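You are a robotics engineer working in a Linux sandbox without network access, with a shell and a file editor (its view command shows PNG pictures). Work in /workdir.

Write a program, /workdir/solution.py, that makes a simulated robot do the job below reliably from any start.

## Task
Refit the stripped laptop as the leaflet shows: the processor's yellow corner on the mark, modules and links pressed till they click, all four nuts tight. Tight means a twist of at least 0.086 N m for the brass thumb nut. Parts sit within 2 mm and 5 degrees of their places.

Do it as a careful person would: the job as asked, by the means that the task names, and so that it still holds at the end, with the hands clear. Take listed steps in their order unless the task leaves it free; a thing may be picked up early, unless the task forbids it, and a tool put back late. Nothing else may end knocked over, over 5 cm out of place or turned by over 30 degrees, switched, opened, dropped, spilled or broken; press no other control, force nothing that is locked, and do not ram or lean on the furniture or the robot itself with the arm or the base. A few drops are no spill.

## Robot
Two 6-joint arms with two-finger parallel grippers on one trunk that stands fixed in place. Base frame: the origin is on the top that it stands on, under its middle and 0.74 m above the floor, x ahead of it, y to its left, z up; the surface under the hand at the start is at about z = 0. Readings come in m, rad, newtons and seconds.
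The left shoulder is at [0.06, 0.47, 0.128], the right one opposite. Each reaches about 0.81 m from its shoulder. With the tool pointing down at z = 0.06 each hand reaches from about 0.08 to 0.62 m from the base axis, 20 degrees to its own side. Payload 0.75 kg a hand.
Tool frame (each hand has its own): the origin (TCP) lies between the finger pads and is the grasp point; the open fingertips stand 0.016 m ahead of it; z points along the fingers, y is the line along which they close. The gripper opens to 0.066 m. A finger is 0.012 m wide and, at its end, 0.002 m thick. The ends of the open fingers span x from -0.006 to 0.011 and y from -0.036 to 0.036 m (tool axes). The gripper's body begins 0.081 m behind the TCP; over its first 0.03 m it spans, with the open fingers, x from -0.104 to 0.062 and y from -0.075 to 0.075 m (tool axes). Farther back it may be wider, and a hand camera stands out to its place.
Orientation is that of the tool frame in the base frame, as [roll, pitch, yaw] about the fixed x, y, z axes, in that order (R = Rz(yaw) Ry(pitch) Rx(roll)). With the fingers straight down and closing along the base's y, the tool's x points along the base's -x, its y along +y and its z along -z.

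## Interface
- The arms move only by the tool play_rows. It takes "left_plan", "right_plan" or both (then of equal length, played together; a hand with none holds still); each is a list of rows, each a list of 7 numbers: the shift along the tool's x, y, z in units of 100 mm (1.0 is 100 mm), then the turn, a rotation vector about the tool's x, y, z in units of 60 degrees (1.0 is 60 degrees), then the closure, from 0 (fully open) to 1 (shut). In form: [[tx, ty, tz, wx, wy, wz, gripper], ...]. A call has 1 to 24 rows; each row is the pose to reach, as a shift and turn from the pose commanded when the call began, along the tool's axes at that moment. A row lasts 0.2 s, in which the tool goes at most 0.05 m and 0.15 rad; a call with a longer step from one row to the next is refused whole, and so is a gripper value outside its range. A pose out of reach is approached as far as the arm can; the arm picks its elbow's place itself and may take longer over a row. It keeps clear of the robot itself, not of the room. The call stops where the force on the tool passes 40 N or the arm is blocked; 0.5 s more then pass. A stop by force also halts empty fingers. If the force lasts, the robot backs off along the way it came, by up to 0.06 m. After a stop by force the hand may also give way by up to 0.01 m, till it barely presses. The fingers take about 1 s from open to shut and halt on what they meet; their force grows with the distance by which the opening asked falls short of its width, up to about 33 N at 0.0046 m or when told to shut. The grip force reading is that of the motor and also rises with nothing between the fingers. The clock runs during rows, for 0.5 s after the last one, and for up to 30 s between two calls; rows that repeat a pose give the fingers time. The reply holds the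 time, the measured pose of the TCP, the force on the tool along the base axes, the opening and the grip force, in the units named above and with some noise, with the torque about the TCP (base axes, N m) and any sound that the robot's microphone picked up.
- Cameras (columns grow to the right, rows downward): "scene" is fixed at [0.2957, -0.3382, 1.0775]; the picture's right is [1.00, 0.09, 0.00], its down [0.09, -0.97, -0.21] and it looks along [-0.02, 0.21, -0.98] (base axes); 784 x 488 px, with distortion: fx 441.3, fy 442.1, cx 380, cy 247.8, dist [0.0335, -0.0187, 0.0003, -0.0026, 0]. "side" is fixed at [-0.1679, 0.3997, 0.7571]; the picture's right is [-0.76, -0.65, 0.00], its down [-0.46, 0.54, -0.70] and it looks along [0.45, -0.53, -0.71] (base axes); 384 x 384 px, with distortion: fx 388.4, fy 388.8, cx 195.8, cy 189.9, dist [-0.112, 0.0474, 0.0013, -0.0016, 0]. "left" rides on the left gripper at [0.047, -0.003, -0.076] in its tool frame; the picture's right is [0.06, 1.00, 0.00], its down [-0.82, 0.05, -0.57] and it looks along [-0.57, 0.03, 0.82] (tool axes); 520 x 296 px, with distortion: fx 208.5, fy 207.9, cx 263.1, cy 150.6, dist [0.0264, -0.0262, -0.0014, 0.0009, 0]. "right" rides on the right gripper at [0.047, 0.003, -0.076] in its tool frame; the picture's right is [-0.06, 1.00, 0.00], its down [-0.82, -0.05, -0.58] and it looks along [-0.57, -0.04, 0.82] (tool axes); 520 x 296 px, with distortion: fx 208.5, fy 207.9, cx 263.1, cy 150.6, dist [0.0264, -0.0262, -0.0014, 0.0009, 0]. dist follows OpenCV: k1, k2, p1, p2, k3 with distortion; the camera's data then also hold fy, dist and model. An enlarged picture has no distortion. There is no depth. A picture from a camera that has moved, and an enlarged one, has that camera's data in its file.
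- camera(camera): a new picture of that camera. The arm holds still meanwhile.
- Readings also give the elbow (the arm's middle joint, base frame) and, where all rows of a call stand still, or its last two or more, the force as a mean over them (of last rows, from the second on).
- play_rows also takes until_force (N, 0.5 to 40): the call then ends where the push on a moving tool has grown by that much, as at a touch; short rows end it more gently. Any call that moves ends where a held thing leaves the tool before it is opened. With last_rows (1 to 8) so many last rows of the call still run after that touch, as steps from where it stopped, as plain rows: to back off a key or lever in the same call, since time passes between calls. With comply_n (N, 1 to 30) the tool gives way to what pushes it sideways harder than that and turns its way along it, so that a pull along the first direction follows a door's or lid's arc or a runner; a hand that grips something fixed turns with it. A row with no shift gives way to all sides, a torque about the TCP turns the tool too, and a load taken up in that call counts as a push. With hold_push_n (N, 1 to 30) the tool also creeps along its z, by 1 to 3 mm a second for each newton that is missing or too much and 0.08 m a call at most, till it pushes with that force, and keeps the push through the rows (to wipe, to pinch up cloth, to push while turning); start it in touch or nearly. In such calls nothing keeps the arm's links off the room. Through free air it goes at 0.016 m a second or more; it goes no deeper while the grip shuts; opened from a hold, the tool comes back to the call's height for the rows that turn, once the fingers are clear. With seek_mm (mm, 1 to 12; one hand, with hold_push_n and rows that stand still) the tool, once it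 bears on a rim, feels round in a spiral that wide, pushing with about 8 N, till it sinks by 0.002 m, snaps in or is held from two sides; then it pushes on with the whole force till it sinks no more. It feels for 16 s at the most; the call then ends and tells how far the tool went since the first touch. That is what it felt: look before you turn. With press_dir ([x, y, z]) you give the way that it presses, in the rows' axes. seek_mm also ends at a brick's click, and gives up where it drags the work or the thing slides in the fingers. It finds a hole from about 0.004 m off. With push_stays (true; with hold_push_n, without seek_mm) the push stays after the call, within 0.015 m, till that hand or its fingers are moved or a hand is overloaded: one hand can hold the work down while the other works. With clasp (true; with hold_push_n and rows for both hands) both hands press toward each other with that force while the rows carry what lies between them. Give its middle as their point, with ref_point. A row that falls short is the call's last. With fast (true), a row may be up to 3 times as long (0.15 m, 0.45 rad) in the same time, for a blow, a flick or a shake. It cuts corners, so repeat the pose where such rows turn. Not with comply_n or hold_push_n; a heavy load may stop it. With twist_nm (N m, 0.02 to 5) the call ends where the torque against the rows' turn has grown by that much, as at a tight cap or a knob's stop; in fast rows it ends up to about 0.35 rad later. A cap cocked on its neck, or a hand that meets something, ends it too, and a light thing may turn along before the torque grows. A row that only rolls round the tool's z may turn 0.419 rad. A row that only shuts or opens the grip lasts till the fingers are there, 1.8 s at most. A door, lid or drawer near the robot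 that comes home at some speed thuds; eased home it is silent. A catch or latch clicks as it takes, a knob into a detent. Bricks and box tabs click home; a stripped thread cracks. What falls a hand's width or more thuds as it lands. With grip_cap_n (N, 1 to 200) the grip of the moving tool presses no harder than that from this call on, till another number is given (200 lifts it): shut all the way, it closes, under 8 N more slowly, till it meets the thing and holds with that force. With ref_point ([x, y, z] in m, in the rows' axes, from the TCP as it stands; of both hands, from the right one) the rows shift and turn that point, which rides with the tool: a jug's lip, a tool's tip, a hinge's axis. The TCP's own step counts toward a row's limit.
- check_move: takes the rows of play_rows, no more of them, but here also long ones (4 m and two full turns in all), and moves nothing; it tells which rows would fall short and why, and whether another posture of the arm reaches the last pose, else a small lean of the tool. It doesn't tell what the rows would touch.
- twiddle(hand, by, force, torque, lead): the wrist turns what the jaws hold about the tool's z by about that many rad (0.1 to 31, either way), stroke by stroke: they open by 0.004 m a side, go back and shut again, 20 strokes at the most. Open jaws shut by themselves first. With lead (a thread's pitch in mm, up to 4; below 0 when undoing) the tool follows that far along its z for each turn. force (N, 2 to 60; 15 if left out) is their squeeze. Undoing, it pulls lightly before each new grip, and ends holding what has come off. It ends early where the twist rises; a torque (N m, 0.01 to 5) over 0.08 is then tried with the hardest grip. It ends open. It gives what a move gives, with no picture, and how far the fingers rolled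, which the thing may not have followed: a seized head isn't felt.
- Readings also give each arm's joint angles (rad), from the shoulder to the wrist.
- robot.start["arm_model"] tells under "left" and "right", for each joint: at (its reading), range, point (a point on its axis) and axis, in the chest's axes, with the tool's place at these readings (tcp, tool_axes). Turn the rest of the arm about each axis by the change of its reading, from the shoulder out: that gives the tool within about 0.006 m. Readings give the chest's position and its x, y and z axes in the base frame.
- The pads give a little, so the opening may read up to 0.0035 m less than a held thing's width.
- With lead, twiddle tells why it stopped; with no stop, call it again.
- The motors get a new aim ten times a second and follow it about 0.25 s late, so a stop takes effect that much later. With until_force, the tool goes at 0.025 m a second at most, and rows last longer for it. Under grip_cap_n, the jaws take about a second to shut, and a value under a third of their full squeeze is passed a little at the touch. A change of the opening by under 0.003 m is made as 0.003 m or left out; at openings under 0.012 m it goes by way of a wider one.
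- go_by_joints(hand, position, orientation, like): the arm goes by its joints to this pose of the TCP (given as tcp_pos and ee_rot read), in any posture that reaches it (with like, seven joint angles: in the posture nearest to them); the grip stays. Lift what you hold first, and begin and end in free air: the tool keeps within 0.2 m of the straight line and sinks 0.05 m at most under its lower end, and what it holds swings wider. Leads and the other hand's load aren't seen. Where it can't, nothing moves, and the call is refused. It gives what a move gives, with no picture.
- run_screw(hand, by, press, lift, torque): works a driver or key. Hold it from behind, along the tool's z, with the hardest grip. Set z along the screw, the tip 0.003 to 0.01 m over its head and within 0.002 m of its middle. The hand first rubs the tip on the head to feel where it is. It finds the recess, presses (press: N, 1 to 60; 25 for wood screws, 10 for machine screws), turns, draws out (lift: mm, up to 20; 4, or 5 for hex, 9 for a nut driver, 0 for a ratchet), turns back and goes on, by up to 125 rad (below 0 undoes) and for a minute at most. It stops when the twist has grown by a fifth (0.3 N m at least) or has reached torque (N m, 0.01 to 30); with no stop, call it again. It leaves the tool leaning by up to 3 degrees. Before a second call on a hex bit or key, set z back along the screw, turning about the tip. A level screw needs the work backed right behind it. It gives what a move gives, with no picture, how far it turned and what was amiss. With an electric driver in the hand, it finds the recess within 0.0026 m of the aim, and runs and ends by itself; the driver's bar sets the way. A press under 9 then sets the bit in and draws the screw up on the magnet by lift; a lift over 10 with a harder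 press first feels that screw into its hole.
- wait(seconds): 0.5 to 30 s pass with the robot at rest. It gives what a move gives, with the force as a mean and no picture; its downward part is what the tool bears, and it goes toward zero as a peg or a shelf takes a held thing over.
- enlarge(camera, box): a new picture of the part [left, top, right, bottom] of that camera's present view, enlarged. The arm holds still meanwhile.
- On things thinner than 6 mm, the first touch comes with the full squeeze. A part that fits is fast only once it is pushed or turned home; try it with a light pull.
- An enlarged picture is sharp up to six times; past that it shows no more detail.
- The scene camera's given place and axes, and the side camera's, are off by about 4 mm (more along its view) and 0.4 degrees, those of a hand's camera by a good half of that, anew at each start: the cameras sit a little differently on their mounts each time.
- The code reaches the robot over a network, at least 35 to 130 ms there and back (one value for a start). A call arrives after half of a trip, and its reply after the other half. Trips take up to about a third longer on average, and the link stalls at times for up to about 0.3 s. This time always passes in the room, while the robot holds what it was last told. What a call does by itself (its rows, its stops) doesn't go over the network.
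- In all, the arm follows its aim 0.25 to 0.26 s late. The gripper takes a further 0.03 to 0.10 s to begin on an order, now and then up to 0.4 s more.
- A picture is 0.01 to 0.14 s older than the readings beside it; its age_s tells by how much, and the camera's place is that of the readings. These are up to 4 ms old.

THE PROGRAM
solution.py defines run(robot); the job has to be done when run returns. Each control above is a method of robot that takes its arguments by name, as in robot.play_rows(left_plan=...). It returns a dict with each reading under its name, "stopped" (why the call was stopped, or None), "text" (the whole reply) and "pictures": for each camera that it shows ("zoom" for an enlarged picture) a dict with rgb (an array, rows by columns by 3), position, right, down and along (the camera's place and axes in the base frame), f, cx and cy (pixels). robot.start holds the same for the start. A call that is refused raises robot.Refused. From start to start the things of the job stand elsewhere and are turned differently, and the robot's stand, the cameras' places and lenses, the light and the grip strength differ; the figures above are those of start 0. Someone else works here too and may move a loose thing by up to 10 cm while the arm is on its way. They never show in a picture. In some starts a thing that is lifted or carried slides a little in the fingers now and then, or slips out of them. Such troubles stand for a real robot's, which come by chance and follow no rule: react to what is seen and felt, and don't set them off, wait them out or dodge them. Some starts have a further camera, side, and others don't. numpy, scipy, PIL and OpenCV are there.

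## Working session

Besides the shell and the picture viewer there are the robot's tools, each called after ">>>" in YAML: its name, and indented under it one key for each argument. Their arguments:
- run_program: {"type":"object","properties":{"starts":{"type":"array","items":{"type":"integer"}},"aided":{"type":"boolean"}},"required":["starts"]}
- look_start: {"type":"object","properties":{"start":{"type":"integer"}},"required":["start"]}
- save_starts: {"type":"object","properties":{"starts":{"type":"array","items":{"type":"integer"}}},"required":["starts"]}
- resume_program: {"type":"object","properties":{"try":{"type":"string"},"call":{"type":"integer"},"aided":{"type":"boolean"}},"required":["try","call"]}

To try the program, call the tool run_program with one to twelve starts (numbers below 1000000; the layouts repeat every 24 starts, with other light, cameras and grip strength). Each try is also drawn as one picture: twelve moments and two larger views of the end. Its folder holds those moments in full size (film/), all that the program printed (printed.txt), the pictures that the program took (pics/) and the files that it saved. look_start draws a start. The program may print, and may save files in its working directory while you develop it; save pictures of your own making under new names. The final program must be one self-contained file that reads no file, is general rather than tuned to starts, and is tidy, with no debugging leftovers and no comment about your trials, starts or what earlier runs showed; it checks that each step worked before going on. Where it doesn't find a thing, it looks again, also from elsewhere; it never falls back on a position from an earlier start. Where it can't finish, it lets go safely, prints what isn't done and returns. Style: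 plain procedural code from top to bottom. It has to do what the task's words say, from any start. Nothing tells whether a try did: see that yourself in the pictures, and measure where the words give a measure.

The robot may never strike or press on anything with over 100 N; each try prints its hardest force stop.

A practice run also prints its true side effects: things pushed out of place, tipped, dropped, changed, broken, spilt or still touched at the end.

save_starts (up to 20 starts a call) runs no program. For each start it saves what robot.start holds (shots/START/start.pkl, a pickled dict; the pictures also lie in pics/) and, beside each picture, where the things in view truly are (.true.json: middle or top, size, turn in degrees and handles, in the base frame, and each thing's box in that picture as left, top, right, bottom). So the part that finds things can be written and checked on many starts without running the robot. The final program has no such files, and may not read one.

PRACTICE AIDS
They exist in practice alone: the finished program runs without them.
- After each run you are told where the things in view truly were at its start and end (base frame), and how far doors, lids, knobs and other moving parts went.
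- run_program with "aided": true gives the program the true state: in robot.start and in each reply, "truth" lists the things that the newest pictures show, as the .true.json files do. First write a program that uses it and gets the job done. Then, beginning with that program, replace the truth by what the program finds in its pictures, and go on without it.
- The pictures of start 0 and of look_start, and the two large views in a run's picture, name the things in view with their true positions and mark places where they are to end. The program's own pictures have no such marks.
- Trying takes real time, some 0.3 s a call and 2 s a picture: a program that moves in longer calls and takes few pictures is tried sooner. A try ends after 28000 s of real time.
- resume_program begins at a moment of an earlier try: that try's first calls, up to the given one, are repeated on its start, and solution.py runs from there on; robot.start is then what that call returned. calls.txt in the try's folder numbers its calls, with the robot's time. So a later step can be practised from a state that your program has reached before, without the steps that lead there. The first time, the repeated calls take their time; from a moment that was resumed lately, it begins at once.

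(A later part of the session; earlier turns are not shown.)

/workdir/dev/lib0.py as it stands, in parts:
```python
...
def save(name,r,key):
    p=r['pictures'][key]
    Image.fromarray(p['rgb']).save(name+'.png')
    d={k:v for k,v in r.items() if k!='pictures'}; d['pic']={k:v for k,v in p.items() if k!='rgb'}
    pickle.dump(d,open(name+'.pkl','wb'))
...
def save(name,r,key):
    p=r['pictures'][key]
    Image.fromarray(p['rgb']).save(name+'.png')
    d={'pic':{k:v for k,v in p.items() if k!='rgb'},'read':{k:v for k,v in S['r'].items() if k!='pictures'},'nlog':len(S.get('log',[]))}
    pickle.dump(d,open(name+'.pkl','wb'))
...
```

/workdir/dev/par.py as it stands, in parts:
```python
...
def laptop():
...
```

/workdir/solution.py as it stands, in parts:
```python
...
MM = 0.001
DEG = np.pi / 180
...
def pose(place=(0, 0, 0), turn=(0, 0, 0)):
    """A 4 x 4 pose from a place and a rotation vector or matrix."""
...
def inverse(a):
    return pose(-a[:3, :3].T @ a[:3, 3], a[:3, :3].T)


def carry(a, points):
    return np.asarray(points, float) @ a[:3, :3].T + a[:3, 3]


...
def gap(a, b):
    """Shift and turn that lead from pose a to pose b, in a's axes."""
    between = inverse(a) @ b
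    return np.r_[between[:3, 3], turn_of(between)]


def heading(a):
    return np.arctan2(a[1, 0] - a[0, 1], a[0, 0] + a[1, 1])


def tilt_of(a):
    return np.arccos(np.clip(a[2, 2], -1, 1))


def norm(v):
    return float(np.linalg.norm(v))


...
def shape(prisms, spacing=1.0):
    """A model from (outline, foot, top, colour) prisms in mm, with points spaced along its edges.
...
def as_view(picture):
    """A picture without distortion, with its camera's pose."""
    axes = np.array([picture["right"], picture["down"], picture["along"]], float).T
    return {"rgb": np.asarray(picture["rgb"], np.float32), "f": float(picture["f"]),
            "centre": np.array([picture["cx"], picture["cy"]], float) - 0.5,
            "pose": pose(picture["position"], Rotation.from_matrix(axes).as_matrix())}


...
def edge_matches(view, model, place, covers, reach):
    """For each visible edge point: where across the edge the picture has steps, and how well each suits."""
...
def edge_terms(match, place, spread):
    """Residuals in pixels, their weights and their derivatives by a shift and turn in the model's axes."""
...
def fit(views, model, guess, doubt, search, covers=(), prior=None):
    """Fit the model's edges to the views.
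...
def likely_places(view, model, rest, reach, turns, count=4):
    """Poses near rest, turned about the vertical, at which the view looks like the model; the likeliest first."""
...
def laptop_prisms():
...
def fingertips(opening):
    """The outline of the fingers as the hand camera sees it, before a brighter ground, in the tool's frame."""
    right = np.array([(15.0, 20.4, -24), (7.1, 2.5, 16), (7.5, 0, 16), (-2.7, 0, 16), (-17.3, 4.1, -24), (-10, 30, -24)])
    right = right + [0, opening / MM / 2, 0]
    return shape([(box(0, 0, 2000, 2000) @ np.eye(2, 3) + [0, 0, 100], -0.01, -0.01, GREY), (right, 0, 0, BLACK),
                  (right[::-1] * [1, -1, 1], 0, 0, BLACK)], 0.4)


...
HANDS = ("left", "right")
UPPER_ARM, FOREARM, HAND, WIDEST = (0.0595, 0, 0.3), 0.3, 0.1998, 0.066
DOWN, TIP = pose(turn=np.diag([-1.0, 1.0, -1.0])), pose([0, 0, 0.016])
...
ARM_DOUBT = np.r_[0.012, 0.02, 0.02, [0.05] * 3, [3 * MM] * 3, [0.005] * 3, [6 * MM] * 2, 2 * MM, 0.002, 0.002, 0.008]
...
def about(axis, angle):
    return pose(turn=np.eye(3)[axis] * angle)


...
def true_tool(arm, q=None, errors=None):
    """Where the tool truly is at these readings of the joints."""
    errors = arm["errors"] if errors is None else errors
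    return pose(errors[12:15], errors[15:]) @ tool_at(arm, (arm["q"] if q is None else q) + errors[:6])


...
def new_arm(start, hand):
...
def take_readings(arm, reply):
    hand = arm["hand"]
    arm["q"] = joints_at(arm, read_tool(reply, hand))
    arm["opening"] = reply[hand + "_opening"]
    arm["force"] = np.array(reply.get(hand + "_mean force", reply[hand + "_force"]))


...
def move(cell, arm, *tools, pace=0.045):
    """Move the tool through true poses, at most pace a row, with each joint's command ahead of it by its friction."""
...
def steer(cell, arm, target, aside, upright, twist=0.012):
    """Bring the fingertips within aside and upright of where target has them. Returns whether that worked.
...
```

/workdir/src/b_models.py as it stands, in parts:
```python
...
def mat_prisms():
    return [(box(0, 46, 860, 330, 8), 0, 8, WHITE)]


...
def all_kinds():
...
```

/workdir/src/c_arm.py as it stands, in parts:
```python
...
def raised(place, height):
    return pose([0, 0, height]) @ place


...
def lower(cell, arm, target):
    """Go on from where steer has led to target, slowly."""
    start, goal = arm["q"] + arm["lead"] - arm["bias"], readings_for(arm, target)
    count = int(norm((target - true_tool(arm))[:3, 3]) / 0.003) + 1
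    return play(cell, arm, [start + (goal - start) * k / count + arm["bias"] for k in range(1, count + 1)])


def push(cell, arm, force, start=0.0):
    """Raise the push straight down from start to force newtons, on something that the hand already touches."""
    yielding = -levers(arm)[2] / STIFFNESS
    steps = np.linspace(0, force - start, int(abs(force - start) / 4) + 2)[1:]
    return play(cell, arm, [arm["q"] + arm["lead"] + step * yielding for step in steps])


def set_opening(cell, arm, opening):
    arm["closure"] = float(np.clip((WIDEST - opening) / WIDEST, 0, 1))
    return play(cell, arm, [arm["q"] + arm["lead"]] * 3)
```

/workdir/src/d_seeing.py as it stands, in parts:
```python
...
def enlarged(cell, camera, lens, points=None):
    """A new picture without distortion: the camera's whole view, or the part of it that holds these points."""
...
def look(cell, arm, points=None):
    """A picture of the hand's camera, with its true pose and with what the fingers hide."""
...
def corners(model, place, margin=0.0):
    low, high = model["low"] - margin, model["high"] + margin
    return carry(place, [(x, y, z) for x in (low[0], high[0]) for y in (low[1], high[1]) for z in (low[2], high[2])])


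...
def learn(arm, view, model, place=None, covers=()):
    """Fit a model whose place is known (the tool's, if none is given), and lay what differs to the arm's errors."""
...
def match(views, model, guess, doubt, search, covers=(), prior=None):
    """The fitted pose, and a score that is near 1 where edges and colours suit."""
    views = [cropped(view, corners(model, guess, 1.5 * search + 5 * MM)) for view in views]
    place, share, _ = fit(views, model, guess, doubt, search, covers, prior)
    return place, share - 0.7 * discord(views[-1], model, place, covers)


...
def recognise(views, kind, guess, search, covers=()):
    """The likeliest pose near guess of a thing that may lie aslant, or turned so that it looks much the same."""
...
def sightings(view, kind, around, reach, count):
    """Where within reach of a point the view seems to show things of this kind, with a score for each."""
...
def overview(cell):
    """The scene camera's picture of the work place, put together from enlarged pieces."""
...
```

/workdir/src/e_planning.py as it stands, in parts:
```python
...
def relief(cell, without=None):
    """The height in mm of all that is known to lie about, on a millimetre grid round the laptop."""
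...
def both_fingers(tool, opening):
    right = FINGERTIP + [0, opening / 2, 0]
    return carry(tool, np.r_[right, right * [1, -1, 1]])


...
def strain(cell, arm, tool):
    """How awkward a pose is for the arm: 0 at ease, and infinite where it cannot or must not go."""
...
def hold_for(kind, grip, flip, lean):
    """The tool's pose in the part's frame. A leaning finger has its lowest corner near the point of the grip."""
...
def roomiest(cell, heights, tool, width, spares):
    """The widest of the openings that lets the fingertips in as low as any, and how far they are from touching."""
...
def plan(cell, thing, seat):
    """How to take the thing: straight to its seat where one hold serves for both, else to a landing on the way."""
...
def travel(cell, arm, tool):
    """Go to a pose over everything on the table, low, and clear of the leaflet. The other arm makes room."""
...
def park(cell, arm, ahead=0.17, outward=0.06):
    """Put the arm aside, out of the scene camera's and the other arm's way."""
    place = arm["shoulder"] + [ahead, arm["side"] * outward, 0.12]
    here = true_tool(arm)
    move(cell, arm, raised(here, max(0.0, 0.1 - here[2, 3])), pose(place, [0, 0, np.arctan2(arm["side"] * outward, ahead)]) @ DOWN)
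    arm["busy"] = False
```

View /workdir/start0/pics/000_scene.png

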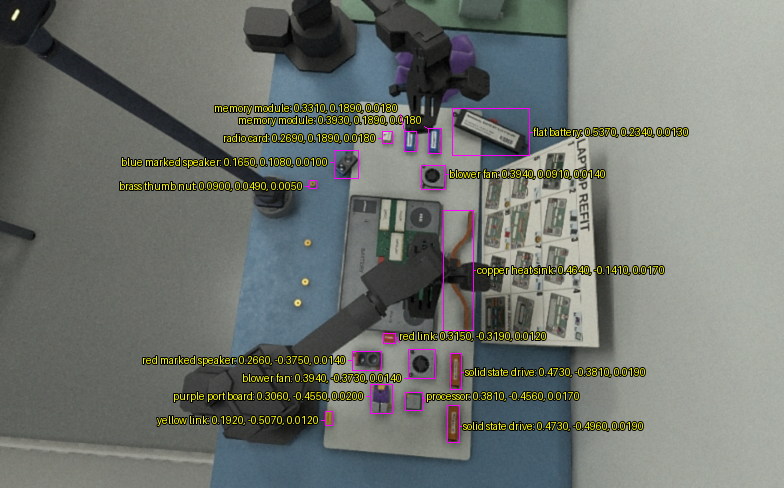

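```bash
cd /workdir && cat > src/f_finding.py <<'EOF'


# ------------------------------------------------------------------ finding the laptop and the parts

def find_laptop(cell):
    """Find the laptop with the scene camera, and set that camera's pose right by it. Returns the overview."""
    view, model = enlarged(cell, "scene", cell["scene"]), cell["bench"]
    doubt, rest = [0.02, 0.02, 0.008, 0.003, 0.003, 0.05], pose([0.3, 0, 0], [0, 0, -np.pi / 2])
    guesses = likely_places(view, model, rest, (0.15, 0.3), np.arange(-20, 21, 4) * DEG, 4, 110)
    cell["laptop"] = max((match([view], model, guess, doubt, 0.012) for guess, _ in guesses), key=by_score)[0]
    whole = overview(cell)
    place, score = match([whole], model, cell["laptop"], doubt, 0.004)
    if score < 0.25:
        return None
    cell["laptop"] = pose([*place[:2, 3], 0], [0, 0, heading(place)])
    cell["scene"]["pose"] = whole["pose"] = cell["laptop"] @ inverse(place) @ whole["pose"]
    return whole


def calibrate(cell, arm):
    """Learn the arm's errors from its fingertips and from some views of the laptop."""
    spot, views = cell["laptop"] @ [-0.11 * arm["side"], 0, 0.1, 1], []
    outward = np.arctan2(*(spot[:2] - arm["shoulder"][:2])[::-1]) + np.pi
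    for turn, lean, back in [(0, 0, 0), (-1.4, 0, 0.03), (1.4, 0, 0.03), (0, 0.45, -0.06)]:
        tool = pose(spot[:3] + [0, back * arm["side"], 0], [0, 0, outward + turn]) @ DOWN @ about(1, lean)
        if strain(cell, arm, tool) < np.inf and not travel(cell, arm, tool):
            views.append(look(cell, arm))
            learn(arm, views[-1], cell["bench"], cell["laptop"])
    arm["doubt"] = np.diag(ARM_DOUBT ** 2)
    tips = look(cell, arm, both_fingers(true_tool(arm), arm["opening"] + 0.02))
    learn(arm, dict(tips, blind=[]), fingertips(arm["opening"]))
    return sum(learn(arm, view, cell["bench"], cell["laptop"]) for view in views) > 1


def overlap(one, other):
    """Whether two sightings are of the same thing: the middle of one lies on the other."""
    for a, b in ((one, other), (other, one)):
        model = a["kind"]["model"]
        spot = (inverse(a["pose"]) @ b["pose"])[:2, 3]
        if (spot > 0.9 * model["low"][:2]).all() and (spot < 0.9 * model["high"][:2]).all():
            return True
    return False


def survey(cell, view, around, reach, names):
    """Add to the known loose things those of these kinds that are still missing and that the view shows."""
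    candidates = []
    for name in names:
        kind = cell["kinds"][name]
        if missing(cell, name):
            for place, score in sightings(view, kind, around, reach, len(kind["seats"]) + 2):
                candidates.append(({"name": name, "kind": kind, "pose": place}, score))
    for thing, score in sorted(candidates, key=by_score)[::-1]:
        alike = [other for other in cell["fitted"] + cell["mirages"] if other["name"] == thing["name"]]
        if score > 0.25 and missing(cell, thing["name"]) and not any(overlap(thing, other) for other in cell["loose"] + alike):
            cell["loose"].append(thing)


def missing(cell, name):
    return len(cell["kinds"][name]["seats"]) > sum(thing["name"] == name for thing in cell["loose"] + cell["fitted"])


def survey_all(cell, view):
    survey(cell, view, carry(cell["laptop"], [0, 0.015, 0.009]), (0.32, 0.53), cell["kinds"])
EOF
cat > src/g_job.py <<'EOF'


# ------------------------------------------------------------------ taking, putting and pressing

ORDER = [("blue speaker", 0), ("red speaker", 0), ("fan", 0), ("fan", 1), ("port board", 0), ("processor", 0),
         ("heat sink", 0), ("nut", 0), ("nut", 1), ("radio card", 0), ("drive", 0), ("drive", 1), ("memory module", 0),
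         ("memory module", 1), ("battery", 0), ("nut", 2), ("nut", 3), ("red link", 0), ("yellow link", 0)]


def close_look(cell, arm, thing, margin):
    return look(cell, arm, corners(thing["kind"]["model"], thing["pose"], margin))


def spot(cell, thing, way):
    """Go over the thing and see just how it and its neighbours lie. Returns whether it is there."""
    arm = way["arm"]
    travel(cell, arm, raised(thing["pose"] @ way["hold"] @ pose([0, 0, -0.03]), 0.025))
    set_opening(cell, arm, WIDEST)
    view = close_look(cell, arm, thing, 0.03)
    place, score = recognise([view], thing["kind"], thing["pose"], 0.012)
    if score < LIKELY:
        return False
    thing["pose"] = place
    return True


def take(cell, thing, way):
    """Grip the thing and lift it. Returns whether the hand holds it."""
    arm, model = way["arm"], thing["kind"]["model"]
    travel(cell, arm, raised(thing["pose"] @ way["hold"], 0.022))
    view = close_look(cell, arm, thing, 0.008)
    place, score = match([view], model, thing["pose"], [0.003] * 3 + [0.03] * 3, 0.004)
    if score < LIKELY:
        return False
    thing["pose"] = place
    set_opening(cell, arm, way["opening"])
    if steer(cell, arm, place @ way["hold"], 5, 1.0 * MM, 0.8 * MM):
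        arm["hold"] = inverse(place) @ true_tool(arm)
        set_opening(cell, arm, 0)
        if -4 * MM < arm["opening"] - way["width"] < 2 * MM:
            arm["held"] = thing
            cell["loose"] = [other for other in cell["loose"] if other is not thing]
        else:
            set_opening(cell, arm, way["opening"])
    move(cell, arm, raised(true_tool(arm), 0.03), pace=0.008)
    return arm["held"] is not None


def check_hold(cell, arm, doubt):
    """See how the thing sits in the fingers, and where the hand is over the laptop."""
    thing = arm["held"]
    model = thing["kind"]["model"]
    view = look(cell, arm)
    learn(arm, view, cell["bench"], cell["laptop"], [(model, true_tool(arm, view["q"]) @ inverse(arm["hold"]))])
    thing["pose"] = true_tool(arm) @ inverse(arm["hold"])
    view = close_look(cell, arm, thing, 0.006)
    tool = true_tool(arm, view["q"])
    place, score = match([view], model, tool @ inverse(arm["hold"]), doubt, 0.003)
    if score > LIKELY:
        arm["hold"] = inverse(place) @ tool
    return score > LIKELY


def put(cell, way, goal, entry):
    """Set the held thing down at goal. Returns whether it went all the way down."""
    arm = way["arm"]
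    travel(cell, arm, raised(goal @ arm["hold"], entry + 0.014))
    for _ in range(4):
        check_hold(cell, arm, [0.001] * 3 + [0.02] * 3)
        tool = goal @ arm["hold"]
        steer(cell, arm, raised(tool, entry + 2.5 * MM), 3, 0.6 * MM, 1.2 * MM)
        lower(cell, arm, raised(tool, -1.5 * MM))
        push(cell, arm, 5)
        if (true_tool(arm) @ TIP - tool @ TIP)[2, 3] < 1.2 * MM:
            return True
        move(cell, arm, raised(tool, entry + 0.014), pace=0.008)
    return False


def let_go(cell, way, place):
    arm = way["arm"]
    thing, arm["held"] = arm["held"], None
    thing["pose"] = place
    push(cell, arm, 0, 5)
    set_opening(cell, arm, roomiest(cell, relief(cell), true_tool(arm), way["width"], (12, 8, 5))[0])
    move(cell, arm, raised(true_tool(arm), 0.03), pace=0.008)
    return thing


def inspect(cell, arm, thing):
    """Measure where a thing in the laptop lies."""
    model = thing["kind"]["model"]
    set_opening(cell, arm, WIDEST)
    learn(arm, look(cell, arm), cell["bench"], cell["laptop"], [(model, thing["pose"])])
    view = close_look(cell, arm, thing, 0.01)
    thing["pose"], score = match([view], model, thing["pose"], [0.003] * 3 + [0.05] * 3, 0.005)
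    return score > LIKELY


def press(cell, way, thing):
    arm, kind = way["arm"], thing["kind"]
    flip = heading(way["hold"] @ about(1, -way["lean"]) @ DOWN)
    tool = thing["pose"] @ hold_for(kind, (0, 0, kind["model"]["high"][2] / MM, 0, False, 0), flip, way["lean"])
    set_opening(cell, arm, 0)
    travel(cell, arm, raised(tool, 0.014))
    steer(cell, arm, raised(tool, 3 * MM), 3, 1.5 * MM, 1.5 * MM)
    lower(cell, arm, raised(tool, -1 * MM))
    cell["heard"] = []
    for force in range(5, 36, 5):
        if push(cell, arm, force, force - 5) or cell["heard"]:
            break
    move(cell, arm, raised(tool, 0.03), pace=0.008)
    return bool(cell["heard"])


def tighten(cell, way):
    arm = way["arm"]
    for _ in range(3):
        reply = cell["robot"].twiddle(hand=arm["hand"], by=31, force=15, torque=0.12, lead=1.0)
        take_readings(arm, reply)
        arm["lead"] = np.zeros(6)
        if reply["stopped"]:
            break


def fit_part(cell, name, number):
    kind = cell["kinds"][name]
    u, v, height = kind["seats"][number]
    seat = cell["laptop"] @ pose(np.array([u, v, height]) * MM)
    for _ in range(3):
        things = [thing for thing in cell["loose"] if thing["name"] == name]
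        if not things:
            return False
        thing = min(things, key=lambda each: norm(gap(each["pose"], seat)[:3]))
        way = plan(cell, thing, seat)
        if not way or not spot(cell, thing, way):
            return False
        way = plan(cell, thing, seat)
        if not take(cell, thing, way):
            continue
        down = put(cell, way, way["goal"], kind["entry"] if way["final"] else 0)
        if way["final"] and kind["round"]:
            tighten(cell, way)
        let_go(cell, way, way["goal"])
        inspect(cell, way["arm"], thing)
        if way["final"]:
            if kind["clicks"]:
                press(cell, way, thing)
                inspect(cell, way["arm"], thing)
            cell["fitted"].append(thing)
            cell["prisms"] += [(outline + [u, v], foot + height, top + height, colour) for outline, foot, top, colour in kind["prisms"]]
            cell["bench"] = shape(cell["prisms"], 1.5)
            return True
        cell["loose"].append(thing)
    return False


def run(robot):
    cell = {"robot": robot, "arms": [new_arm(robot.start, hand) for hand in HANDS], "kinds": all_kinds(),
            "scene": as_view(robot.start["pictures"]["scene"]), "mat": shape(mat_prisms(), 50), "prisms": laptop_prisms(),
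            "bench": shape(laptop_prisms(), 1.5), "loose": [], "fitted": [], "mirages": [], "rests": [], "heard": []}
    for arm in cell["arms"]:
        park(cell, arm)
    survey_all(cell, find_laptop(cell))
    for arm in cell["arms"]:
        calibrate(cell, arm)
    for name, number in ORDER:
        if not fit_part(cell, name, number):
            print("Not done:", name)
    for arm in cell["arms"]:
        park(cell, arm)
EOF
cat > dev/dbg.py <<'EOF'


# ================= development wrapper (never in the final file)
import time, pickle, os, traceback
from PIL import Image
np.set_printoptions(precision=1, suppress=True, linewidth=200)
_LOG = open("log.txt", "w"); _S = {"keys": set(), "n": 0, "t": 0.0, "truth": None, "depth": 0, "pic": 0, "cell": None}
_NAME = {'blue marked speaker':'blue speaker','red marked speaker':'red speaker','blower fan':'fan','purple port board':'port board','copper heat sink':'heat sink','solid state drive':'drive','flat battery':'battery','brass thumb nut':'nut'}
def log(*a):
    print(f"{_S['n']:4d} {_S['t']:6.0f}", " " * _S["depth"], *a, file=_LOG, flush=True)
def _p(T):
    L = inverse(_S["cell"]["laptop"]) @ T if _S["cell"] and "laptop" in _S["cell"] else T
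    return f"[{L[0,3]/MM:.1f} {L[1,3]/MM:.1f} {L[2,3]/MM:.1f} h{heading(L)/DEG:.1f} t{tilt_of(L)/DEG:.1f}]"
def _g(g):
    return f"{g[:3]/MM}{g[3:]/DEG}"
class _Proxy:
    def __init__(s, r): s.r = r; s.start = r.start; s.Refused = r.Refused; _S["keys"] |= set(r.start)
    def __getattr__(s, name):
        def call(**k):
            _S["n"] += 1
            rep = getattr(s.r, name)(**k)
            _S["t"] = rep.get("time", _S["t"]); _S["truth"] = rep.get("truth", _S["truth"]); _S["rep"] = rep
            odd = {key: v for key, v in rep.items() if key not in _S["keys"] and "mean" not in key and "joints allow" not in key and key not in ("truth", "stops so far")}
            if name == "twiddle": log("twiddle", k, rep["text"][:1500].replace("\n", " | "))
            elif rep.get("stopped") or (odd and name != "enlarge"): log("REPLY", name, rep.get("stopped"), str(odd)[:400])
            return rep
        return call
def _overlay(view, model, T, covers=()):
    im = view["rgb"].clip(0, 255).astype("u1").copy()
    m = edge_matches(view, model, T, covers, 3)
    if m is not None:
        off, w, _ = edge_terms(m, T, 0.8)
        for p, ww, w0 in zip(m["spot"], w, m["weight"]):
            cv2.circle(im, tuple(int(x) for x in p * 16), 10, (0, 255, 0) if ww > 0.4 * w0 else (255, 0, 255), -1, cv2.LINE_AA, 4)
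    return im
def _save(tag, view, model=None, T=None, covers=(), **extra):
    _S["pic"] += 1; f = f"d{_S['pic']:03d}_{tag}"
    if SAVE:
        Image.fromarray(_overlay(view, model, T, covers) if model else view["rgb"].clip(0, 255).astype("u1")).save(f + ".jpg", quality=90)
    if SAVE > 1:
        pickle.dump(dict(view={k: (v.clip(0, 255).astype("u1") if k == "rgb" else v) for k, v in view.items()}, T=T, **extra), open(f + ".pkl", "wb"))
    return f
def _wrap(name, after=None, before=None):
    if name not in globals(): return
    inner = globals()[name]
    def outer(*a, **k):
        pre = before(*a, **k) if before else None
        t0 = time.process_time(); _S["depth"] += 1; _S.setdefault("stack", []).append(name)
        try: r = inner(*a, **k)
        finally: _S["depth"] -= 1; _S["stack"].pop()
        if after:
            try: after(r, pre, time.process_time() - t0, *a, **k)
            except Exception: log("dbg error", traceback.format_exc()[-300:])
        return r
    globals()[name] = outer
def _kind(model):
    return next((n for n, k in _S["cell"]["kinds"].items() if k["model"] is model), "other").replace(" ", "")
def _truth(name, T):
    best = None
    for t in (_S["truth"] or {}).get("things", []) if isinstance(_S["truth"], dict) else (_S["truth"] or []):
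        if _NAME.get(t["name"], t["name"]) == name:
            d = np.array(t["centre"]) - T[:3, 3]
            if best is None or norm(d) < norm(best[0]): best = d, t
    return "" if best is None else f"truth {np.array(best[1]['centre'])/MM} z{best[1].get('foot_top_z')} yaw {best[1].get('yaw')} tilt {best[1].get('tilt')}"
def _a_match(r, pre, dt, views, model, guess, doubt, search, covers=(), prior=None):
    if not {"recognise", "sightings", "find_laptop"} & set(_S["stack"]):
        log("match", _kind(model), _p(r[0]), f"s{r[1]:.2f}", "d", _g(gap(guess, r[0])), _save(_kind(model), views[-1], model, r[0], covers, guess=guess))
def _a_rec(r, pre, dt, views, kind, guess, search, covers=()):
    if "sightings" not in _S["stack"]:
        log("recognise", _kind(kind["model"]), _p(r[0]), f"s{r[1]:.2f}", "d", _g(gap(guess, r[0])), _save("r" + _kind(kind["model"]), views[-1], kind["model"], r[0], covers, guess=guess))
def _b_learn(arm, view, *a, **k): return true_tool(arm, view["q"]) @ TIP
def _a_learn(r, pre, dt, arm, view, model, place=None, covers=()):
    T = true_tool(arm, view["q"]) if place is None else place
    share = fit([view], model, T, [1e-6] * 6, 0, covers)[1]
    log("learn", arm["hand"], r, f"share {share:.2f}", "tip moved", _g(gap(pre, true_tool(arm, view["q"]) @ TIP)), _save("learn", view, model, T, covers))
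def _a_plan(r, pre, dt, cell, thing, seat):
    log("plan", thing["name"], _p(thing["pose"]), r and f"{r['arm']['hand']} lean {r['lean']/DEG:.0f} cost {r['cost']:.1f} final {r['final']} open {r['opening']/MM:.0f} hold {r['hold'][:3,3]/MM} goal {_p(r['goal'])}", f"{dt:.0f}s")
def _tip(arm, target):
    return f"off {(true_tool(arm) @ TIP - target @ TIP)[:3, 3] / MM} rot {gap(target, true_tool(arm))[3:] / DEG} F {arm['force']}"
def _a_survey(r, pre, dt, cell, view, *a):
    log("survey", f"{dt:.0f}s", _save("survey", view))
    for t in cell["loose"]: log("   ", t["name"], _p(t["pose"]))
def _b_fit(cell, name, number): log("=====", name, number)
def _a_fit(r, pre, dt, cell, name, number):
    t = cell["fitted"][-1] if r else None
    log("RESULT", name, number, r, t and _p(t["pose"]), t and _truth(name, t["pose"]))
def _b_park(cell, *a, **k): _S["cell"] = cell
_wrap("park", lambda r, p, dt, cell, arm, *a, **k: log("park", arm["hand"]), _b_park)
_wrap("match", _a_match); _wrap("recognise", _a_rec); _wrap("sightings"); _wrap("learn", _a_learn, _b_learn); _wrap("plan", _a_plan)
_wrap("find_laptop", lambda r, p, dt, cell: log("laptop", cell["laptop"][:3, 3] / MM, heading(cell["laptop"]) / DEG, f"{dt:.0f}s"))
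_wrap("survey", _a_survey); _wrap("fit_part", _a_fit, _b_fit)
_wrap("calibrate", lambda r, p, dt, cell, arm: log("calibrated", r, arm["errors"] * 1000))
_wrap("steer", lambda r, p, dt, cell, arm, target, *a, **k: log("steer", r, _S["n"] - p, _tip(arm, target)), lambda *a, **k: _S["n"])
_wrap("lower", lambda r, p, dt, cell, arm, target, *a, **k: (log("lower", r, _tip(arm, target)), _S.update(target=target)))
_wrap("push", lambda r, p, dt, cell, arm, force, *a, **k: log("push", force, r, _tip(arm, _S["target"]), cell["heard"]))
_wrap("travel", lambda r, p, dt, cell, arm, tool: log("travel", r, _tip(arm, tool)))
_wrap("set_opening", lambda r, p, dt, cell, arm, o, *a, **k: log("opening", f"{o/MM:.1f} -> {arm['opening']/MM:.1f} grip {_S['rep'].get(arm['hand'] + '_finger_force')}"))
for _n in ("spot", "take", "put", "press", "inspect", "check_hold", "tighten"):
    _wrap(_n, lambda r, p, dt, *a, _n=_n, **k: log(_n, "->", r))
_run = run
def run(robot):
    try: _run(_Proxy(robot))
    except BaseException:
        log(traceback.format_exc()); raise
    log("END")
SAVE = 2
EOF
cat > dbg.sh <<'EOF'
#!/bin/bash
# usage: dbg.sh 'python lines appended'
cat /workdir/src/[a-y]_*.py /workdir/dev/dbg.py > /workdir/solution.py; echo "$1" >> /workdir/solution.py; python -m py_compile /workdir/solution.py
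EOF
chmod +x dbg.sh
./dbg.sh 'ORDER=[("red speaker",0),("processor",0),("memory module",0)]'
```

```text
(no output)
```

>>> run_program:
  starts: [14]
  aided: true

```text
start 14: the program ran to its end; ended at 274 s after 231 calls; force stops 0; side effects: none; picture: runs/019_start14/film.png
truly, at the start (base frame, m): blower fan middle [0.352, 0.205, 0.014], turned -77.0 degrees; blue marked speaker middle [0.22, 0.239, 0.014], turned -63.0 degrees; blower fan middle [0.398, -0.259, 0.014], turned 100.0 degrees; red marked speaker middle [0.236, -0.256, 0.014], turned 9.0 degrees; processor middle [0.381, -0.356, 0.017], turned -90.0 degrees; copper heat sink middle [0.464, -0.041, 0.017], turned -90.0 degrees; purple port board middle [0.306, -0.355, 0.02], turned -90.0 degrees; flat battery middle [0.474, 0.259, 0.015], turned -90.0 degrees; memory module middle [0.393, 0.289, 0.018], turned -90.0 degrees; solid state drive middle [0.473, -0.281, 0.019], turned -90.0 degrees; memory module middle [0.331, 0.289, 0.018], turned -90.0 degrees; solid state drive middle [0.473, -0.396, 0.019], turned -90.0 degrees; radio card middle [0.269, 0.289, 0.018], turned -90.0 degrees; yellow link middle [0.54, -0.415, 0.004], turned 18.0 degrees; red link middle [0.239, -0.453, 0.012], turned -34.0 degrees; brass thumb nut middle [0.159, 0.063, 0.005], turned -5.0 degrees
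truly, at the end (base frame, m): blower fan middle [0.352, 0.206, 0.014], turned -77.0 degrees; blue marked speaker middle [0.22, 0.239, 0.014], turned -63.0 degrees; blower fan middle [0.398, -0.259, 0.014], turned 100.0 degrees; red marked speaker middle [0.234, -0.174, 0.023], turned -90.0 degrees; processor middle [0.367, -0.04, 0.025], turned -90.0 degrees; copper heat sink middle [0.464, -0.041, 0.017], turned -90.0 degrees; purple port board middle [0.306, -0.355, 0.02], turned -90.0 degrees; flat battery middle [0.474, 0.259, 0.015], turned -90.0 degrees; memory module middle [0.393, 0.289, 0.018], turned -90.0 degrees; solid state drive middle [0.473, -0.281, 0.019], turned -90.0 degrees; memory module middle [0.316, -0.003, 0.027], turned -86.0 degrees; solid state drive middle [0.473, -0.396, 0.019], turned -90.0 degrees; radio card middle [0.269, 0.289, 0.018], turned -90.0 degrees; yellow link middle [0.54, -0.415, 0.004], turned 18.0 degrees; red link middle [0.239, -0.453, 0.012], turned -34.0 degrees; brass thumb nut middle [0.159, 0.063, 0.005], turned -5.0 degrees
```

```bash
cd /workdir/runs/019_start14 && cut -c1-230 log.txt
```

```text
   1      2  park left
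   2      4  park right
  11      4  laptop [303.5 -29.8   0. ] -89.90165701767751 1s
  11      4  survey 21s d001_survey
  11      4      battery [-300.3 163.0 9.8 h-0.1 t0.4]
  11      4      nut [-103.5 -146.9 11.5 h91.6 t4.5]
  11      4      blue speaker [-281.5 -92.5 12.9 h27.3 t2.3]
  11      4      memory module [-330.3 25.7 16.1 h0.3 t2.3]
  11      4      radio card [-331.3 -34.9 10.8 h-0.2 t6.6]
  11      4      fan [217.6 94.8 7.2 h-170.4 t0.4]
  11      4      nut [-18.5 -206.1 9.6 h91.1 t0.5]
  11      4      nut [-337.9 -118.4 10.2 h90.2 t2.4]
  11      4      red speaker [219.4 -64.0 5.9 h98.9 t0.7]
  11      4      yellow link [371.7 232.7 1.8 h-73.4 t2.6]
  11      4      nut [240.6 -204.3 7.6 h88.7 t0.8]
  11      4      processor [315.2 76.2 12.6 h0.2 t0.8]
  11      4      drive [241.9 170.7 8.1 h-0.6 t1.9]
  11      4      memory module [-331.2 84.4 12.7 h-178.4 t5.4]
  11      4      drive [356.7 170.3 8.9 h-0.2 t2.5]
  11      4      red link [412.1 -65.8 4.9 h56.7 t1.9]
  11      4      port board [313.7 0.9 13.9 h0.2 t0.7]
  11      4      heat sink [-0.4 146.1 9.1 h-0.0 t0.2]
  11      4      fan [-246.5 46.3 6.1 h13.5 t0.6]
  13     32   travel None off [ 0.3 -0.3  0.5] rot [ 0.1 -0.3 -0. ] F [-2.2  3.3  0.5]
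  14     32   learn left True share 0.72 tip moved [-7.2  8.   1.2][-0.1 -1.7  0.6] d002_learn
  17     41   travel None off [ 2.1  1.6 -1.9] rot [0.2 0.3 0.1] F [ 2.9 -4.1 -0.6]
  18     41   learn left True share 0.76 tip moved [ 0.4 -1.6 -0.1][ 0.2  0.5 -0. ] d003_learn
  19     41   learn left True share 0.95 tip moved [-0.  0. -0.][-0. -0. -0.] d004_learn
  19     41   learn left True share 0.76 tip moved [ 0.  -0.3  1.1][0.  0.2 0.2] d005_learn
  19     41   learn left True share 0.76 tip moved [ 0.3 -0.6  0.1][ 0. -0. -0.] d006_learn
  19     41  calibrated True [-0.4 -1.8 10.8 37.7 -1.2  5.6  0.5  0.2 -0.9  2.3  7.4 -3.3 -4.1  5.  -0.1 -0.1 -0.1  3.7]
  21     48    park left
  23     55   travel None off [ 2.  -1.2  0. ] rot [-0.1  0.7  0. ] F [-2.6 -3.1 -0.4]
  24     55   learn right True share 0.43 tip moved [ -5.1 -12.5   2.2][ 0.1  1.5 -6.1] d007_learn
  27     64   travel None off [ 2.  -2.7 -0.8] rot [ 0.2 -0.8  0.1] F [-1.1  0.  -2.5]
  28     64   learn right True share 0.75 tip moved [ 0.2 -2.1  0.1][ 0.2 -0.3 -0. ] d008_learn
  29     64   learn right True share 0.79 tip moved [-0.  0.  0.][-0. -0. -0.] d009_learn
  29     64   learn right True share 0.76 tip moved [ 0.2  1.2 -0.6][-0.1 -0.  -0.1] d010_learn
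  29     64   learn right True share 0.73 tip moved [1.  0.7 0.1][-0.2  0.2  0.1] d011_learn
  29     64  calibrated True [ 14.4   4.4  -0.1 -30.6  -9.  -76.3  -1.3  -3.2   0.9   4.5   0.1   0.2  -3.2   9.4  -0.4  -0.2  -0.2   4.6]
  29     64  ===== red speaker 0
  30     64    REPLY check_move None {'every row is in reach': ''}
  30     64   plan red speaker [219.4 -64.0 5.9 h98.9 t0.7] right lean 0 cost 0.1 final True open 50 hold [-0.  -2.4 20. ] goal [138.0 -76.0 16.0 h0.0 t0.0] 0s
  32     68    travel None off [ 2.1 -0.5 -0.4] rot [-0.6 -0.4 -0.1] F [ 2.9  3.3 -0.9]
  33     70    opening 66.0 -> 66.0 grip 0.1
  34     70    recognise redspeaker [219.7 -63.9 7.1 h98.9 t0.5] s0.77 d [ 0.1 -0.3  1.2][ 0.  -1.1  0. ] d012_rredspeaker
  34     70   spot -> True
  35     70    REPLY check_move None {'every row is in reach': ''}
  35     70   plan red speaker [219.7 -63.9 7.1 h98.9 t0.5] right lean 0 cost 0.0 final True open 50 hold [-0.  -2.4 20. ] goal [138.0 -76.0 16.0 h0.0 t0.0] 0s
  36     72    travel None off [0.1 0.9 0.7] rot [-0.4  0.2  0.5] F [-0.1  0.6  3. ]
  37     72    match redspeaker [219.8 -64.0 7.4 h99.0 t1.0] s0.68 d [-0.1 -0.1  0.3][-0.4 -0.3  0. ] d013_redspeaker
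  38     73    opening 49.7 -> 49.9 grip 0.0
  43     77    steer True 5 off [ 0.4 -0.7  0.4] rot [-0.2  0.  -0.1] F [0.5 0.4 2. ]
  44     79    opening 0.0 -> 32.8 grip 33.2
  45     81   take -> True
  48     91    travel None off [ 2.8 -2.2 -0.6] rot [-0.7  0.7 -0.5] F [0.  0.2 1.6]
  49     91     learn right True share 0.71 tip moved [ 0.6  0.3 -0. ][ 0.  -0.1  0.1] d014_learn
  50     91     match redspeaker [139.3 -72.4 39.0 h0.3 t1.0] s0.50 d [ 0.4 -0.8  1.7][ 0.2 -0.2 -0.1] d015_redspeaker
  50     91    check_hold -> True
  53     94    steer True 3 off [ 0.1 -0.3  0.8] rot [ 0.   0.3 -0. ] F [-0.3  0.1  1.4]
  54     96    lower None off [1.6 2.7 9.6] rot [ 1.   0.7 -0.4] F [-3.6 -6.6 27.6]
  55     97    push 5 None off [1.5 3.1 9.5] rot [1.2 0.5 0.1] F [-3.1 -4.5 30.7] []
  57     98     learn right True share 0.74 tip moved [ 0.  -0.   0.2][-0. -0. -0.] d016_learn
  58     98     match redspeaker [137.5 -75.8 34.9 h0.2 t0.7] s0.50 d [-0.  -0.   0.3][-0.3  0.2  0.1] d017_redspeaker
  58     98    check_hold -> True
  66    105    steer True 8 off [-0.6  0.2  0. ] rot [ 0.2 -0.1 -0.1] F [0.3 0.3 1. ]
  67    107    lower None off [-0.6 -1.2  2.2] rot [-0.4 -0.1  0.1] F [-1.3 -1.2  8.3]
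  68    108    push 5 None off [-0.5 -1.   2. ] rot [-0.3 -0.1  0.1] F [-1.  -2.2 18.7] []
  68    108   put -> True
  69    109   push 0 None off [-0.5 -1.   2. ] rot [-0.3 -0.1  0.1] F [-2.4 -2.  12.2] []
  70    110   opening 38.7 -> 38.7 grip 0.0
  72    114    opening 66.0 -> 65.8 grip 0.0
  73    114    learn right True share 0.70 tip moved [-0.1  0.1  0.1][-0. -0. -0.] d018_learn
  74    114    match redspeaker [137.8 -75.6 16.4 h0.1 t0.5] s0.56 d [-0.2  0.4  0.4][-0.4 -0.4  0.1] d019_redspeaker
  74    114   inspect -> True
  74    114  RESULT red speaker 0 True [137.8 -75.6 16.4 h0.1 t0.5] truth [ 234. -174.   23.] z[0.017, 0.029] yaw -90.0 tilt 0
  74    114  ===== processor 0
  75    114    REPLY check_move None {'every row is in reach': ''}
  76    114    REPLY check_move None {'every row is in reach': ''}
  76    114   plan processor [315.2 76.2 12.6 h0.2 t0.8] right lean 0 cost 0.4 final True open 54 hold [ 0.   2.4 15.8] goal [-0.0 62.0 21.6 h0.0 t0.0] 0s
  79    122    travel None off [ 0.8 -1.1  0.5] rot [ 0.3 -0.4 -0.1] F [ 0.4  0.6 -2.1]
  80    124    opening 66.0 -> 65.8 grip 0.0
  81    124    recognise processor [313.8 76.7 12.7 h-0.0 t0.4] s0.83 d [-1.4  0.5  0. ][-0.6 -0.8 -0.2] d020_rprocessor
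  81    124   spot -> True
  82    124    REPLY check_move None {'every row is in reach': ''}
  82    124   plan processor [313.8 76.7 12.7 h-0.0 t0.4] right lean 0 cost 0.0 final True open 54 hold [ 0.   2.4 15.8] goal [-0.0 62.0 21.6 h0.0 t0.0] 0s
  83    126    travel None off [1.3 0.2 2.4] rot [-0.2 -0.3  0.3] F [ 0.8 -0.8  1.9]
  84    126    match processor [314.0 76.9 13.4 h-0.0 t0.1] s0.81 d [0.2 0.2 0.7][-0.2  0.3  0. ] d021_processor
  85    127    opening 53.6 -> 53.9 grip 0.0
  98    139    steer True 13 off [-1.4  0.1 -0.2] rot [-0.   0.1 -0.3] F [-3.7 -1.3 -0.3]
  99    141    opening 0.0 -> 36.3 grip 33.3
 100    143   take -> True
 102    146    travel None off [-0.5  0.8 -2.7] rot [ 0.3 -0.   0.1] F [-0.1  1.2  1.3]
 103    146     learn right True share 0.79 tip moved [-0.  -0.9  0.8][ 0.1 -0.1 -0. ] d022_learn
 104    146     match processor [-0.2 61.6 35.6 h0.2 t0.8] s0.53 d [-0.2 -0.   0.5][0.6 0.2 0.2] d023_processor
 104    146    check_hold -> True
 115    156    steer True 11 off [ 0.5 -0.1 -1.8] rot [0.  0.1 0.1] F [1.1 2.7 1.6]
 116    158    lower None off [ 0.2 -0.2  2.2] rot [-0.1 -0.1  0.1] F [1.  2.7 8. ]
 117    158    push 5 None off [ 0.2 -0.2  2.2] rot [-0.2 -0.1  0.1] F [ 0.6  2.3 12.6] []
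 117    158   put -> True
 118    160   push 0 None off [ 0.2 -0.2  2.3] rot [-0.2 -0.1  0.1] F [-3.1 -4.1  3.4] []
 119    161   opening 49.6 -> 49.3 grip 0.0
 121    164    opening 66.0 -> 66.0 grip 0.1
 122    164    learn right True share 0.86 tip moved [-0.1 -0.1 -0.2][-0.  -0.1 -0. ] d024_learn
 123    164    match processor [-0.3 62.1 22.0 h-0.1 t0.5] s0.70 d [-0.3  0.1  0.4][ 0.4 -0.3 -0.1] d025_processor
 123    164   inspect -> True
 123    164  RESULT processor 0 True [-0.3 62.1 22.0 h-0.1 t0.5] truth [367. -40.  25.] z[0.023, 0.027] yaw -90.0 tilt 0
 123    164  ===== memory module 0
 124    164    REPLY check_move None {'every row is in reach': ''}
 124    164   plan memory module [-330.3 25.7 16.1 h0.3 t2.3] left lean 0 cost 0.2 final True open 46 hold [ 2.4  0.  15.8] goal [-40.0 11.0 21.6 h0.0 t0.0] 0s
 125    169     park right
 127    174    travel None off [ 1.5 -0.3  1.5] rot [-0.3 -0.2 -0.2] F [-3.1  1.6  0. ]
 128    175    opening 66.0 -> 66.0 grip 0.0
 129    175    recognise memorymodule [-330.2 22.9 13.1 h-0.1 t0.1] s0.87 d [ 0.2 -2.9 -2.9][-1.9 -1.2 -0.4] d026_rmemorymodule
 129    175   spot -> True
 130    175    REPLY check_move None {'every row is in reach': ''}
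 130    175   plan memory module [-330.2 22.9 13.1 h-0.1 t0.1] left lean 0 cost 0.0 final True open 46 hold [ 2.4  0.  15.8] goal [-40.0 11.0 21.6 h0.0 t0.0] 0s
 131    177    travel None off [ 0.6 -0.4  0.9] rot [-0.4  0.1  0. ] F [ 0.1 -1.2  1.8]
 132    177    match memorymodule [-330.1 22.6 12.9 h-0.1 t0.2] s0.84 d [ 0.1 -0.3 -0.3][-0.2 -0.2  0. ] d027_memorymodule
 133    179    opening 46.0 -> 46.0 grip 0.0
 138    183    steer True 5 off [ 0.4 -0.3  0.1] rot [ 0.2 -0.1  0.2] F [ 1.3 -0.6  1.9]
 139    185    opening 0.0 -> 28.8 grip 33.6
 140    186   take -> True
 142    190    travel None off [ 0.4 -0.4 -1.5] rot [-0.2 -0.  -0.2] F [-0.1 -1.2  2.2]
 143    190     learn left True share 0.92 tip moved [ 0.5 -1.7  0.1][ 0.1 -0.   0.1] d028_learn
 144    190     match memorymodule [-40.7 9.6 36.0 h0.8 t0.8] s0.77 d [0.2 0.5 1.8][0.2 0.6 0.6] d029_memorymodule
 144    190    check_hold -> True
 155    201    steer False 11 off [-1.4  0.2 -2. ] rot [0.1 0.1 0.1] F [-2.4  4.2 -0.1]
 156    202    lower None off [-1.1 -0.3  3.7] rot [0. 0. 0.] F [-2.   3.8  6.1]
 157    203    push 5 None off [-0.9 -0.8  3.5] rot [-0.1 -0.  -0.1] F [-0.2  0.  12. ] []
 159    204     learn left True share 0.91 tip moved [-0.2  0.1  0.3][ 0. -0. -0.] d030_learn
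 160    204     match memorymodule [-40.4 10.8 34.1 h0.1 t1.0] s0.75 d [-0.  -0.   0.1][-0.2  0.2 -0.1] d031_memorymodule
 160    204    check_hold -> True
 171    214    steer False 11 off [-1.1  1.1  1.9] rot [ 0.2  0.1 -0.1] F [-1.6  1.6  0.1]
 172    215    lower None off [ 0.9 -2.9  8. ] rot [-0.4 -1.  -0. ] F [ 1.7 -2.8  0.9]
 173    216    push 5 None off [-0.6 -0.9  4. ] rot [-0.1 -0.3 -0. ] F [-0.6  1.8  0.1] []
 175    217     learn left True share 0.89 tip moved [ 0.3 -0.1 -0.1][ 0.  0. -0.] d032_learn
 176    217     match memorymodule [-42.0 10.2 34.0 h0.1 t0.8] s0.75 d [-0.1 -0.   0.1][-0.3  0.1 -0. ] d033_memorymodule
 176    217    check_hold -> True
 187    227    steer False 11 off [ 0.2 -1.5  1. ] rot [ 0.  -0.5 -0. ] F [-0.1  0.1  0.7]
 188    228    lower None off [ 0.1 -2.2  3.9] rot [ 0.  -0.5  0. ] F [-1.2  1.8  7.1]
 189    229    push 5 None off [ 0.2 -2.3  3.8] rot [-0.1 -0.5  0. ] F [-1.5  1.2 10. ] []
 191    230     learn left True share 0.90 tip moved [-0.1 -0.1  0.1][-0.  0. -0.] d034_learn
 192    230     match memorymodule [-41.4 10.3 33.8 h0.0 t0.1] s0.78 d [ 0.1  0.  -0.2][ 0.5 -0.4 -0.1] d035_memorymodule
 192    230    check_hold -> True
 203    240    steer True 11 off [ 0.  -0.2 -0.7] rot [ 0.1  0.  -0.1] F [0.1 2.  0.1]
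 204    242    lower None off [-0.6 -0.9  3.6] rot [ 0.1 -0.2 -0.1] F [0.4 0.5 7. ]
 205    243    push 5 None off [-0.6 -0.9  3.5] rot [ 0.1 -0.2 -0.1] F [-0.2  1.4 12.1] []
 206    244   put -> False
 207    245   push 0 None off [ 2.2  0.5 21.1] rot [-0.7  0.2  0.1] F [ 1.8 -1.9 -3.3] []
 208    246   opening 42.0 -> 41.8 grip 0.0
 210    250    opening 66.0 -> 66.0 grip 0.0
 211    250    learn left True share 0.83 tip moved [-0.  -0.2 -0.1][ 0. -0.  0.] d036_learn
 212    250    match memorymodule [-40.1 12.5 22.6 h3.9 t3.7] s0.56 d [-0.1  1.5  1. ][ 2.9 -2.2  3.9] d037_memorymodule
 212    250   inspect -> True
 213    252    opening 0.0 -> 0.0 grip 26.2
 214    254    travel None off [ 1.2  0.8 -4. ] rot [0.1 0.6 0.3] F [ 3.8 -7.7 -0.1]
 217    256    steer True 3 off [ 0.2 -0.5  0.8] rot [-0.2 -0.1 -0.1] F [ 4.3 -7.9 -0.3]
 218    257    lower None off [ 0.2 -0.8  3.7] rot [-0.3 -0.4 -0. ] F [ 3.9 -6.5 -0.2]
 219    258    push 5 None off [-0.7  1.1  1.1] rot [-0.3 -0.4 -0. ] F [ 3.9 -7.7  5.2] []
 220    259    push 10 None off [-1.4  2.3  1.2] rot [-0.2 -0.1 -0.1] F [-0.6  1.1  1.5] []
 221    260    push 15 None off [-1.9  2.9  1. ] rot [-0.1  0.  -0.1] F [ 2.1 -4.  12.5] []
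 222    261    push 20 None off [-2.   3.   0.9] rot [ 0.1 -0.1 -0.1] F [ 1.4 -2.3 16.2] []
 223    262    push 25 None off [-2.   3.   0.8] rot [ 0.2  0.2 -0.2] F [ 0.   1.3 18.2] []
 224    263    push 30 None off [-2.   3.   0.7] rot [ 0.3 -0.2 -0.3] F [ 4.2 -5.3 27.4] []
 225    264    push 35 None off [-2.1  3.   0.7] rot [ 0.4 -0.2 -0.3] F [ 5.  -7.9 31.9] []
 226    266   press -> False
 227    268    opening 66.0 -> 66.0 grip 0.0
 228    268    learn left True share 0.84 tip moved [-0.2  0.1 -0.1][-0. -0. -0.] d038_learn
 229    268    match memorymodule [-39.3 10.5 24.5 h3.6 t4.6] s0.61 d [ 0.8 -1.9  1.9][-3.5 -2.3 -0.2] d039_memorymodule
 229    268   inspect -> True
 229    268  RESULT memory module 0 True [-39.3 10.5 24.5 h3.6 t4.6] truth [316.  -3.  27.] z[0.024, 0.03] yaw -86.0 tilt 1
 230    273  park left
 231    274  park right
 231    274  END
```

View /workdir/runs/019_start14/film.png

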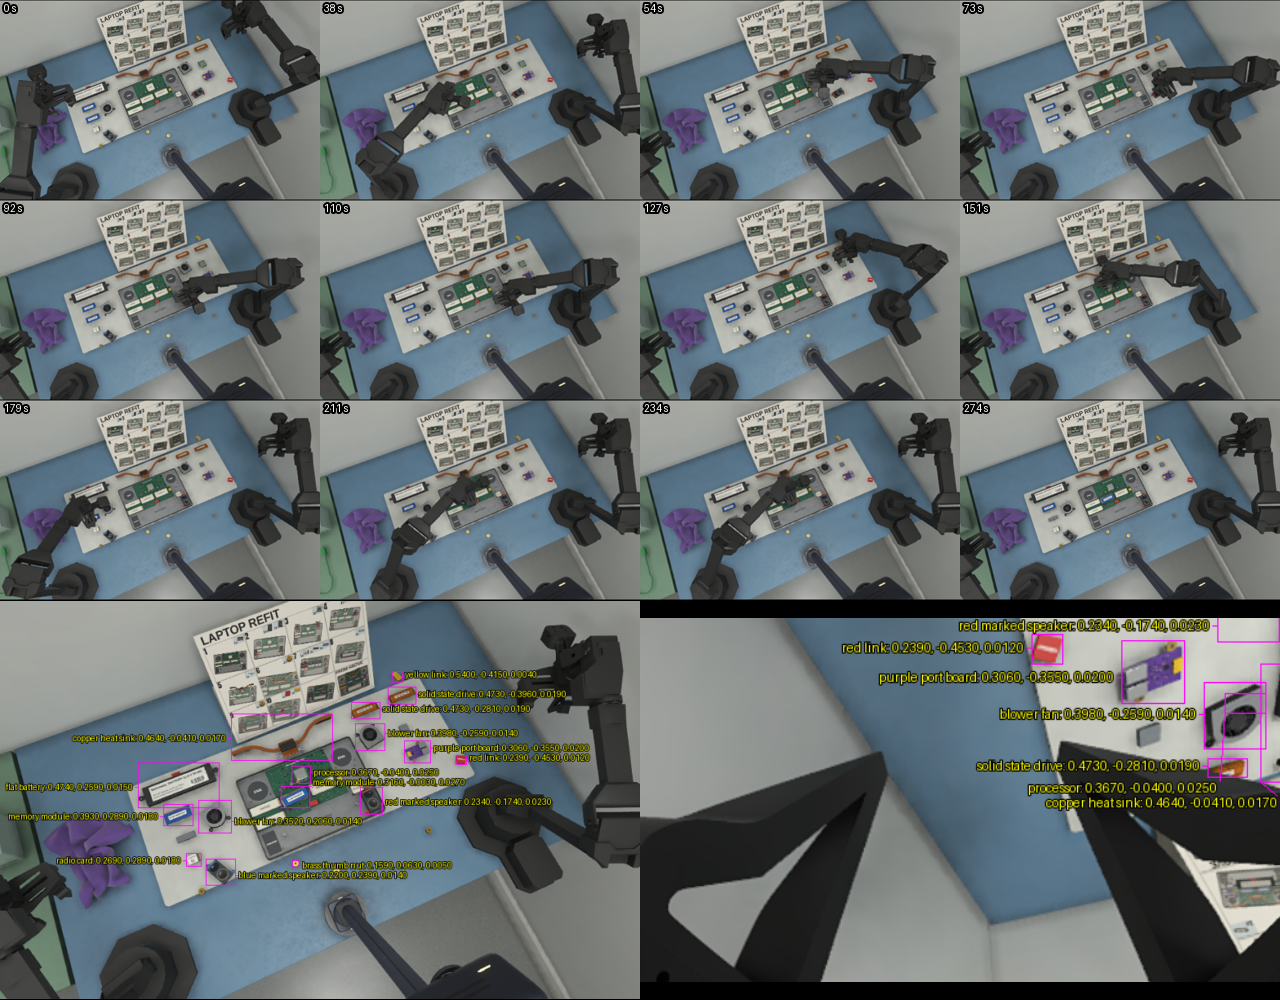

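```bash
cd /workdir/runs/019_start14 && cat > /workdir/dev/m.py <<'EOF'
import sys,glob,numpy as np,cv2
from PIL import Image,ImageDraw
# m.py run ncol width n1 n2 ...
run=glob.glob(f'/workdir/runs/{int(sys.argv[1]):03d}_*')[0];n=int(sys.argv[2]);w=int(sys.argv[3]);ims=[]
for k in sys.argv[4:]:
    f=glob.glob(f'{run}/d{int(k):03d}_*.jpg')[0];im=Image.open(f);im=im.resize((w,int(w*im.size[1]/im.size[0])),Image.LANCZOS);ImageDraw.Draw(im).text((3,3),f.split('/')[-1],fill=(255,255,0));ims.append(np.array(im))
h=max(i.shape[0] for i in ims);W=np.zeros((h*((len(ims)+n-1)//n),w*n,3),'u1')
for k,i in enumerate(ims): W[k//n*h:k//n*h+i.shape[0],k%n*w:k%n*w+w]=i
Image.fromarray(W).save('/tmp/a.jpg',quality=92)
EOF
python /workdir/dev/m.py 19 2 760 14 15 21 23 28 29; python -c "
from PIL import Image
print(Image.open('d014_learn.jpg').size,Image.open('d015_redspeaker.jpg').size,Image.open('d001_survey.jpg').size)"
```

```text
(520, 295) (520, 295) (2352, 1464)
```

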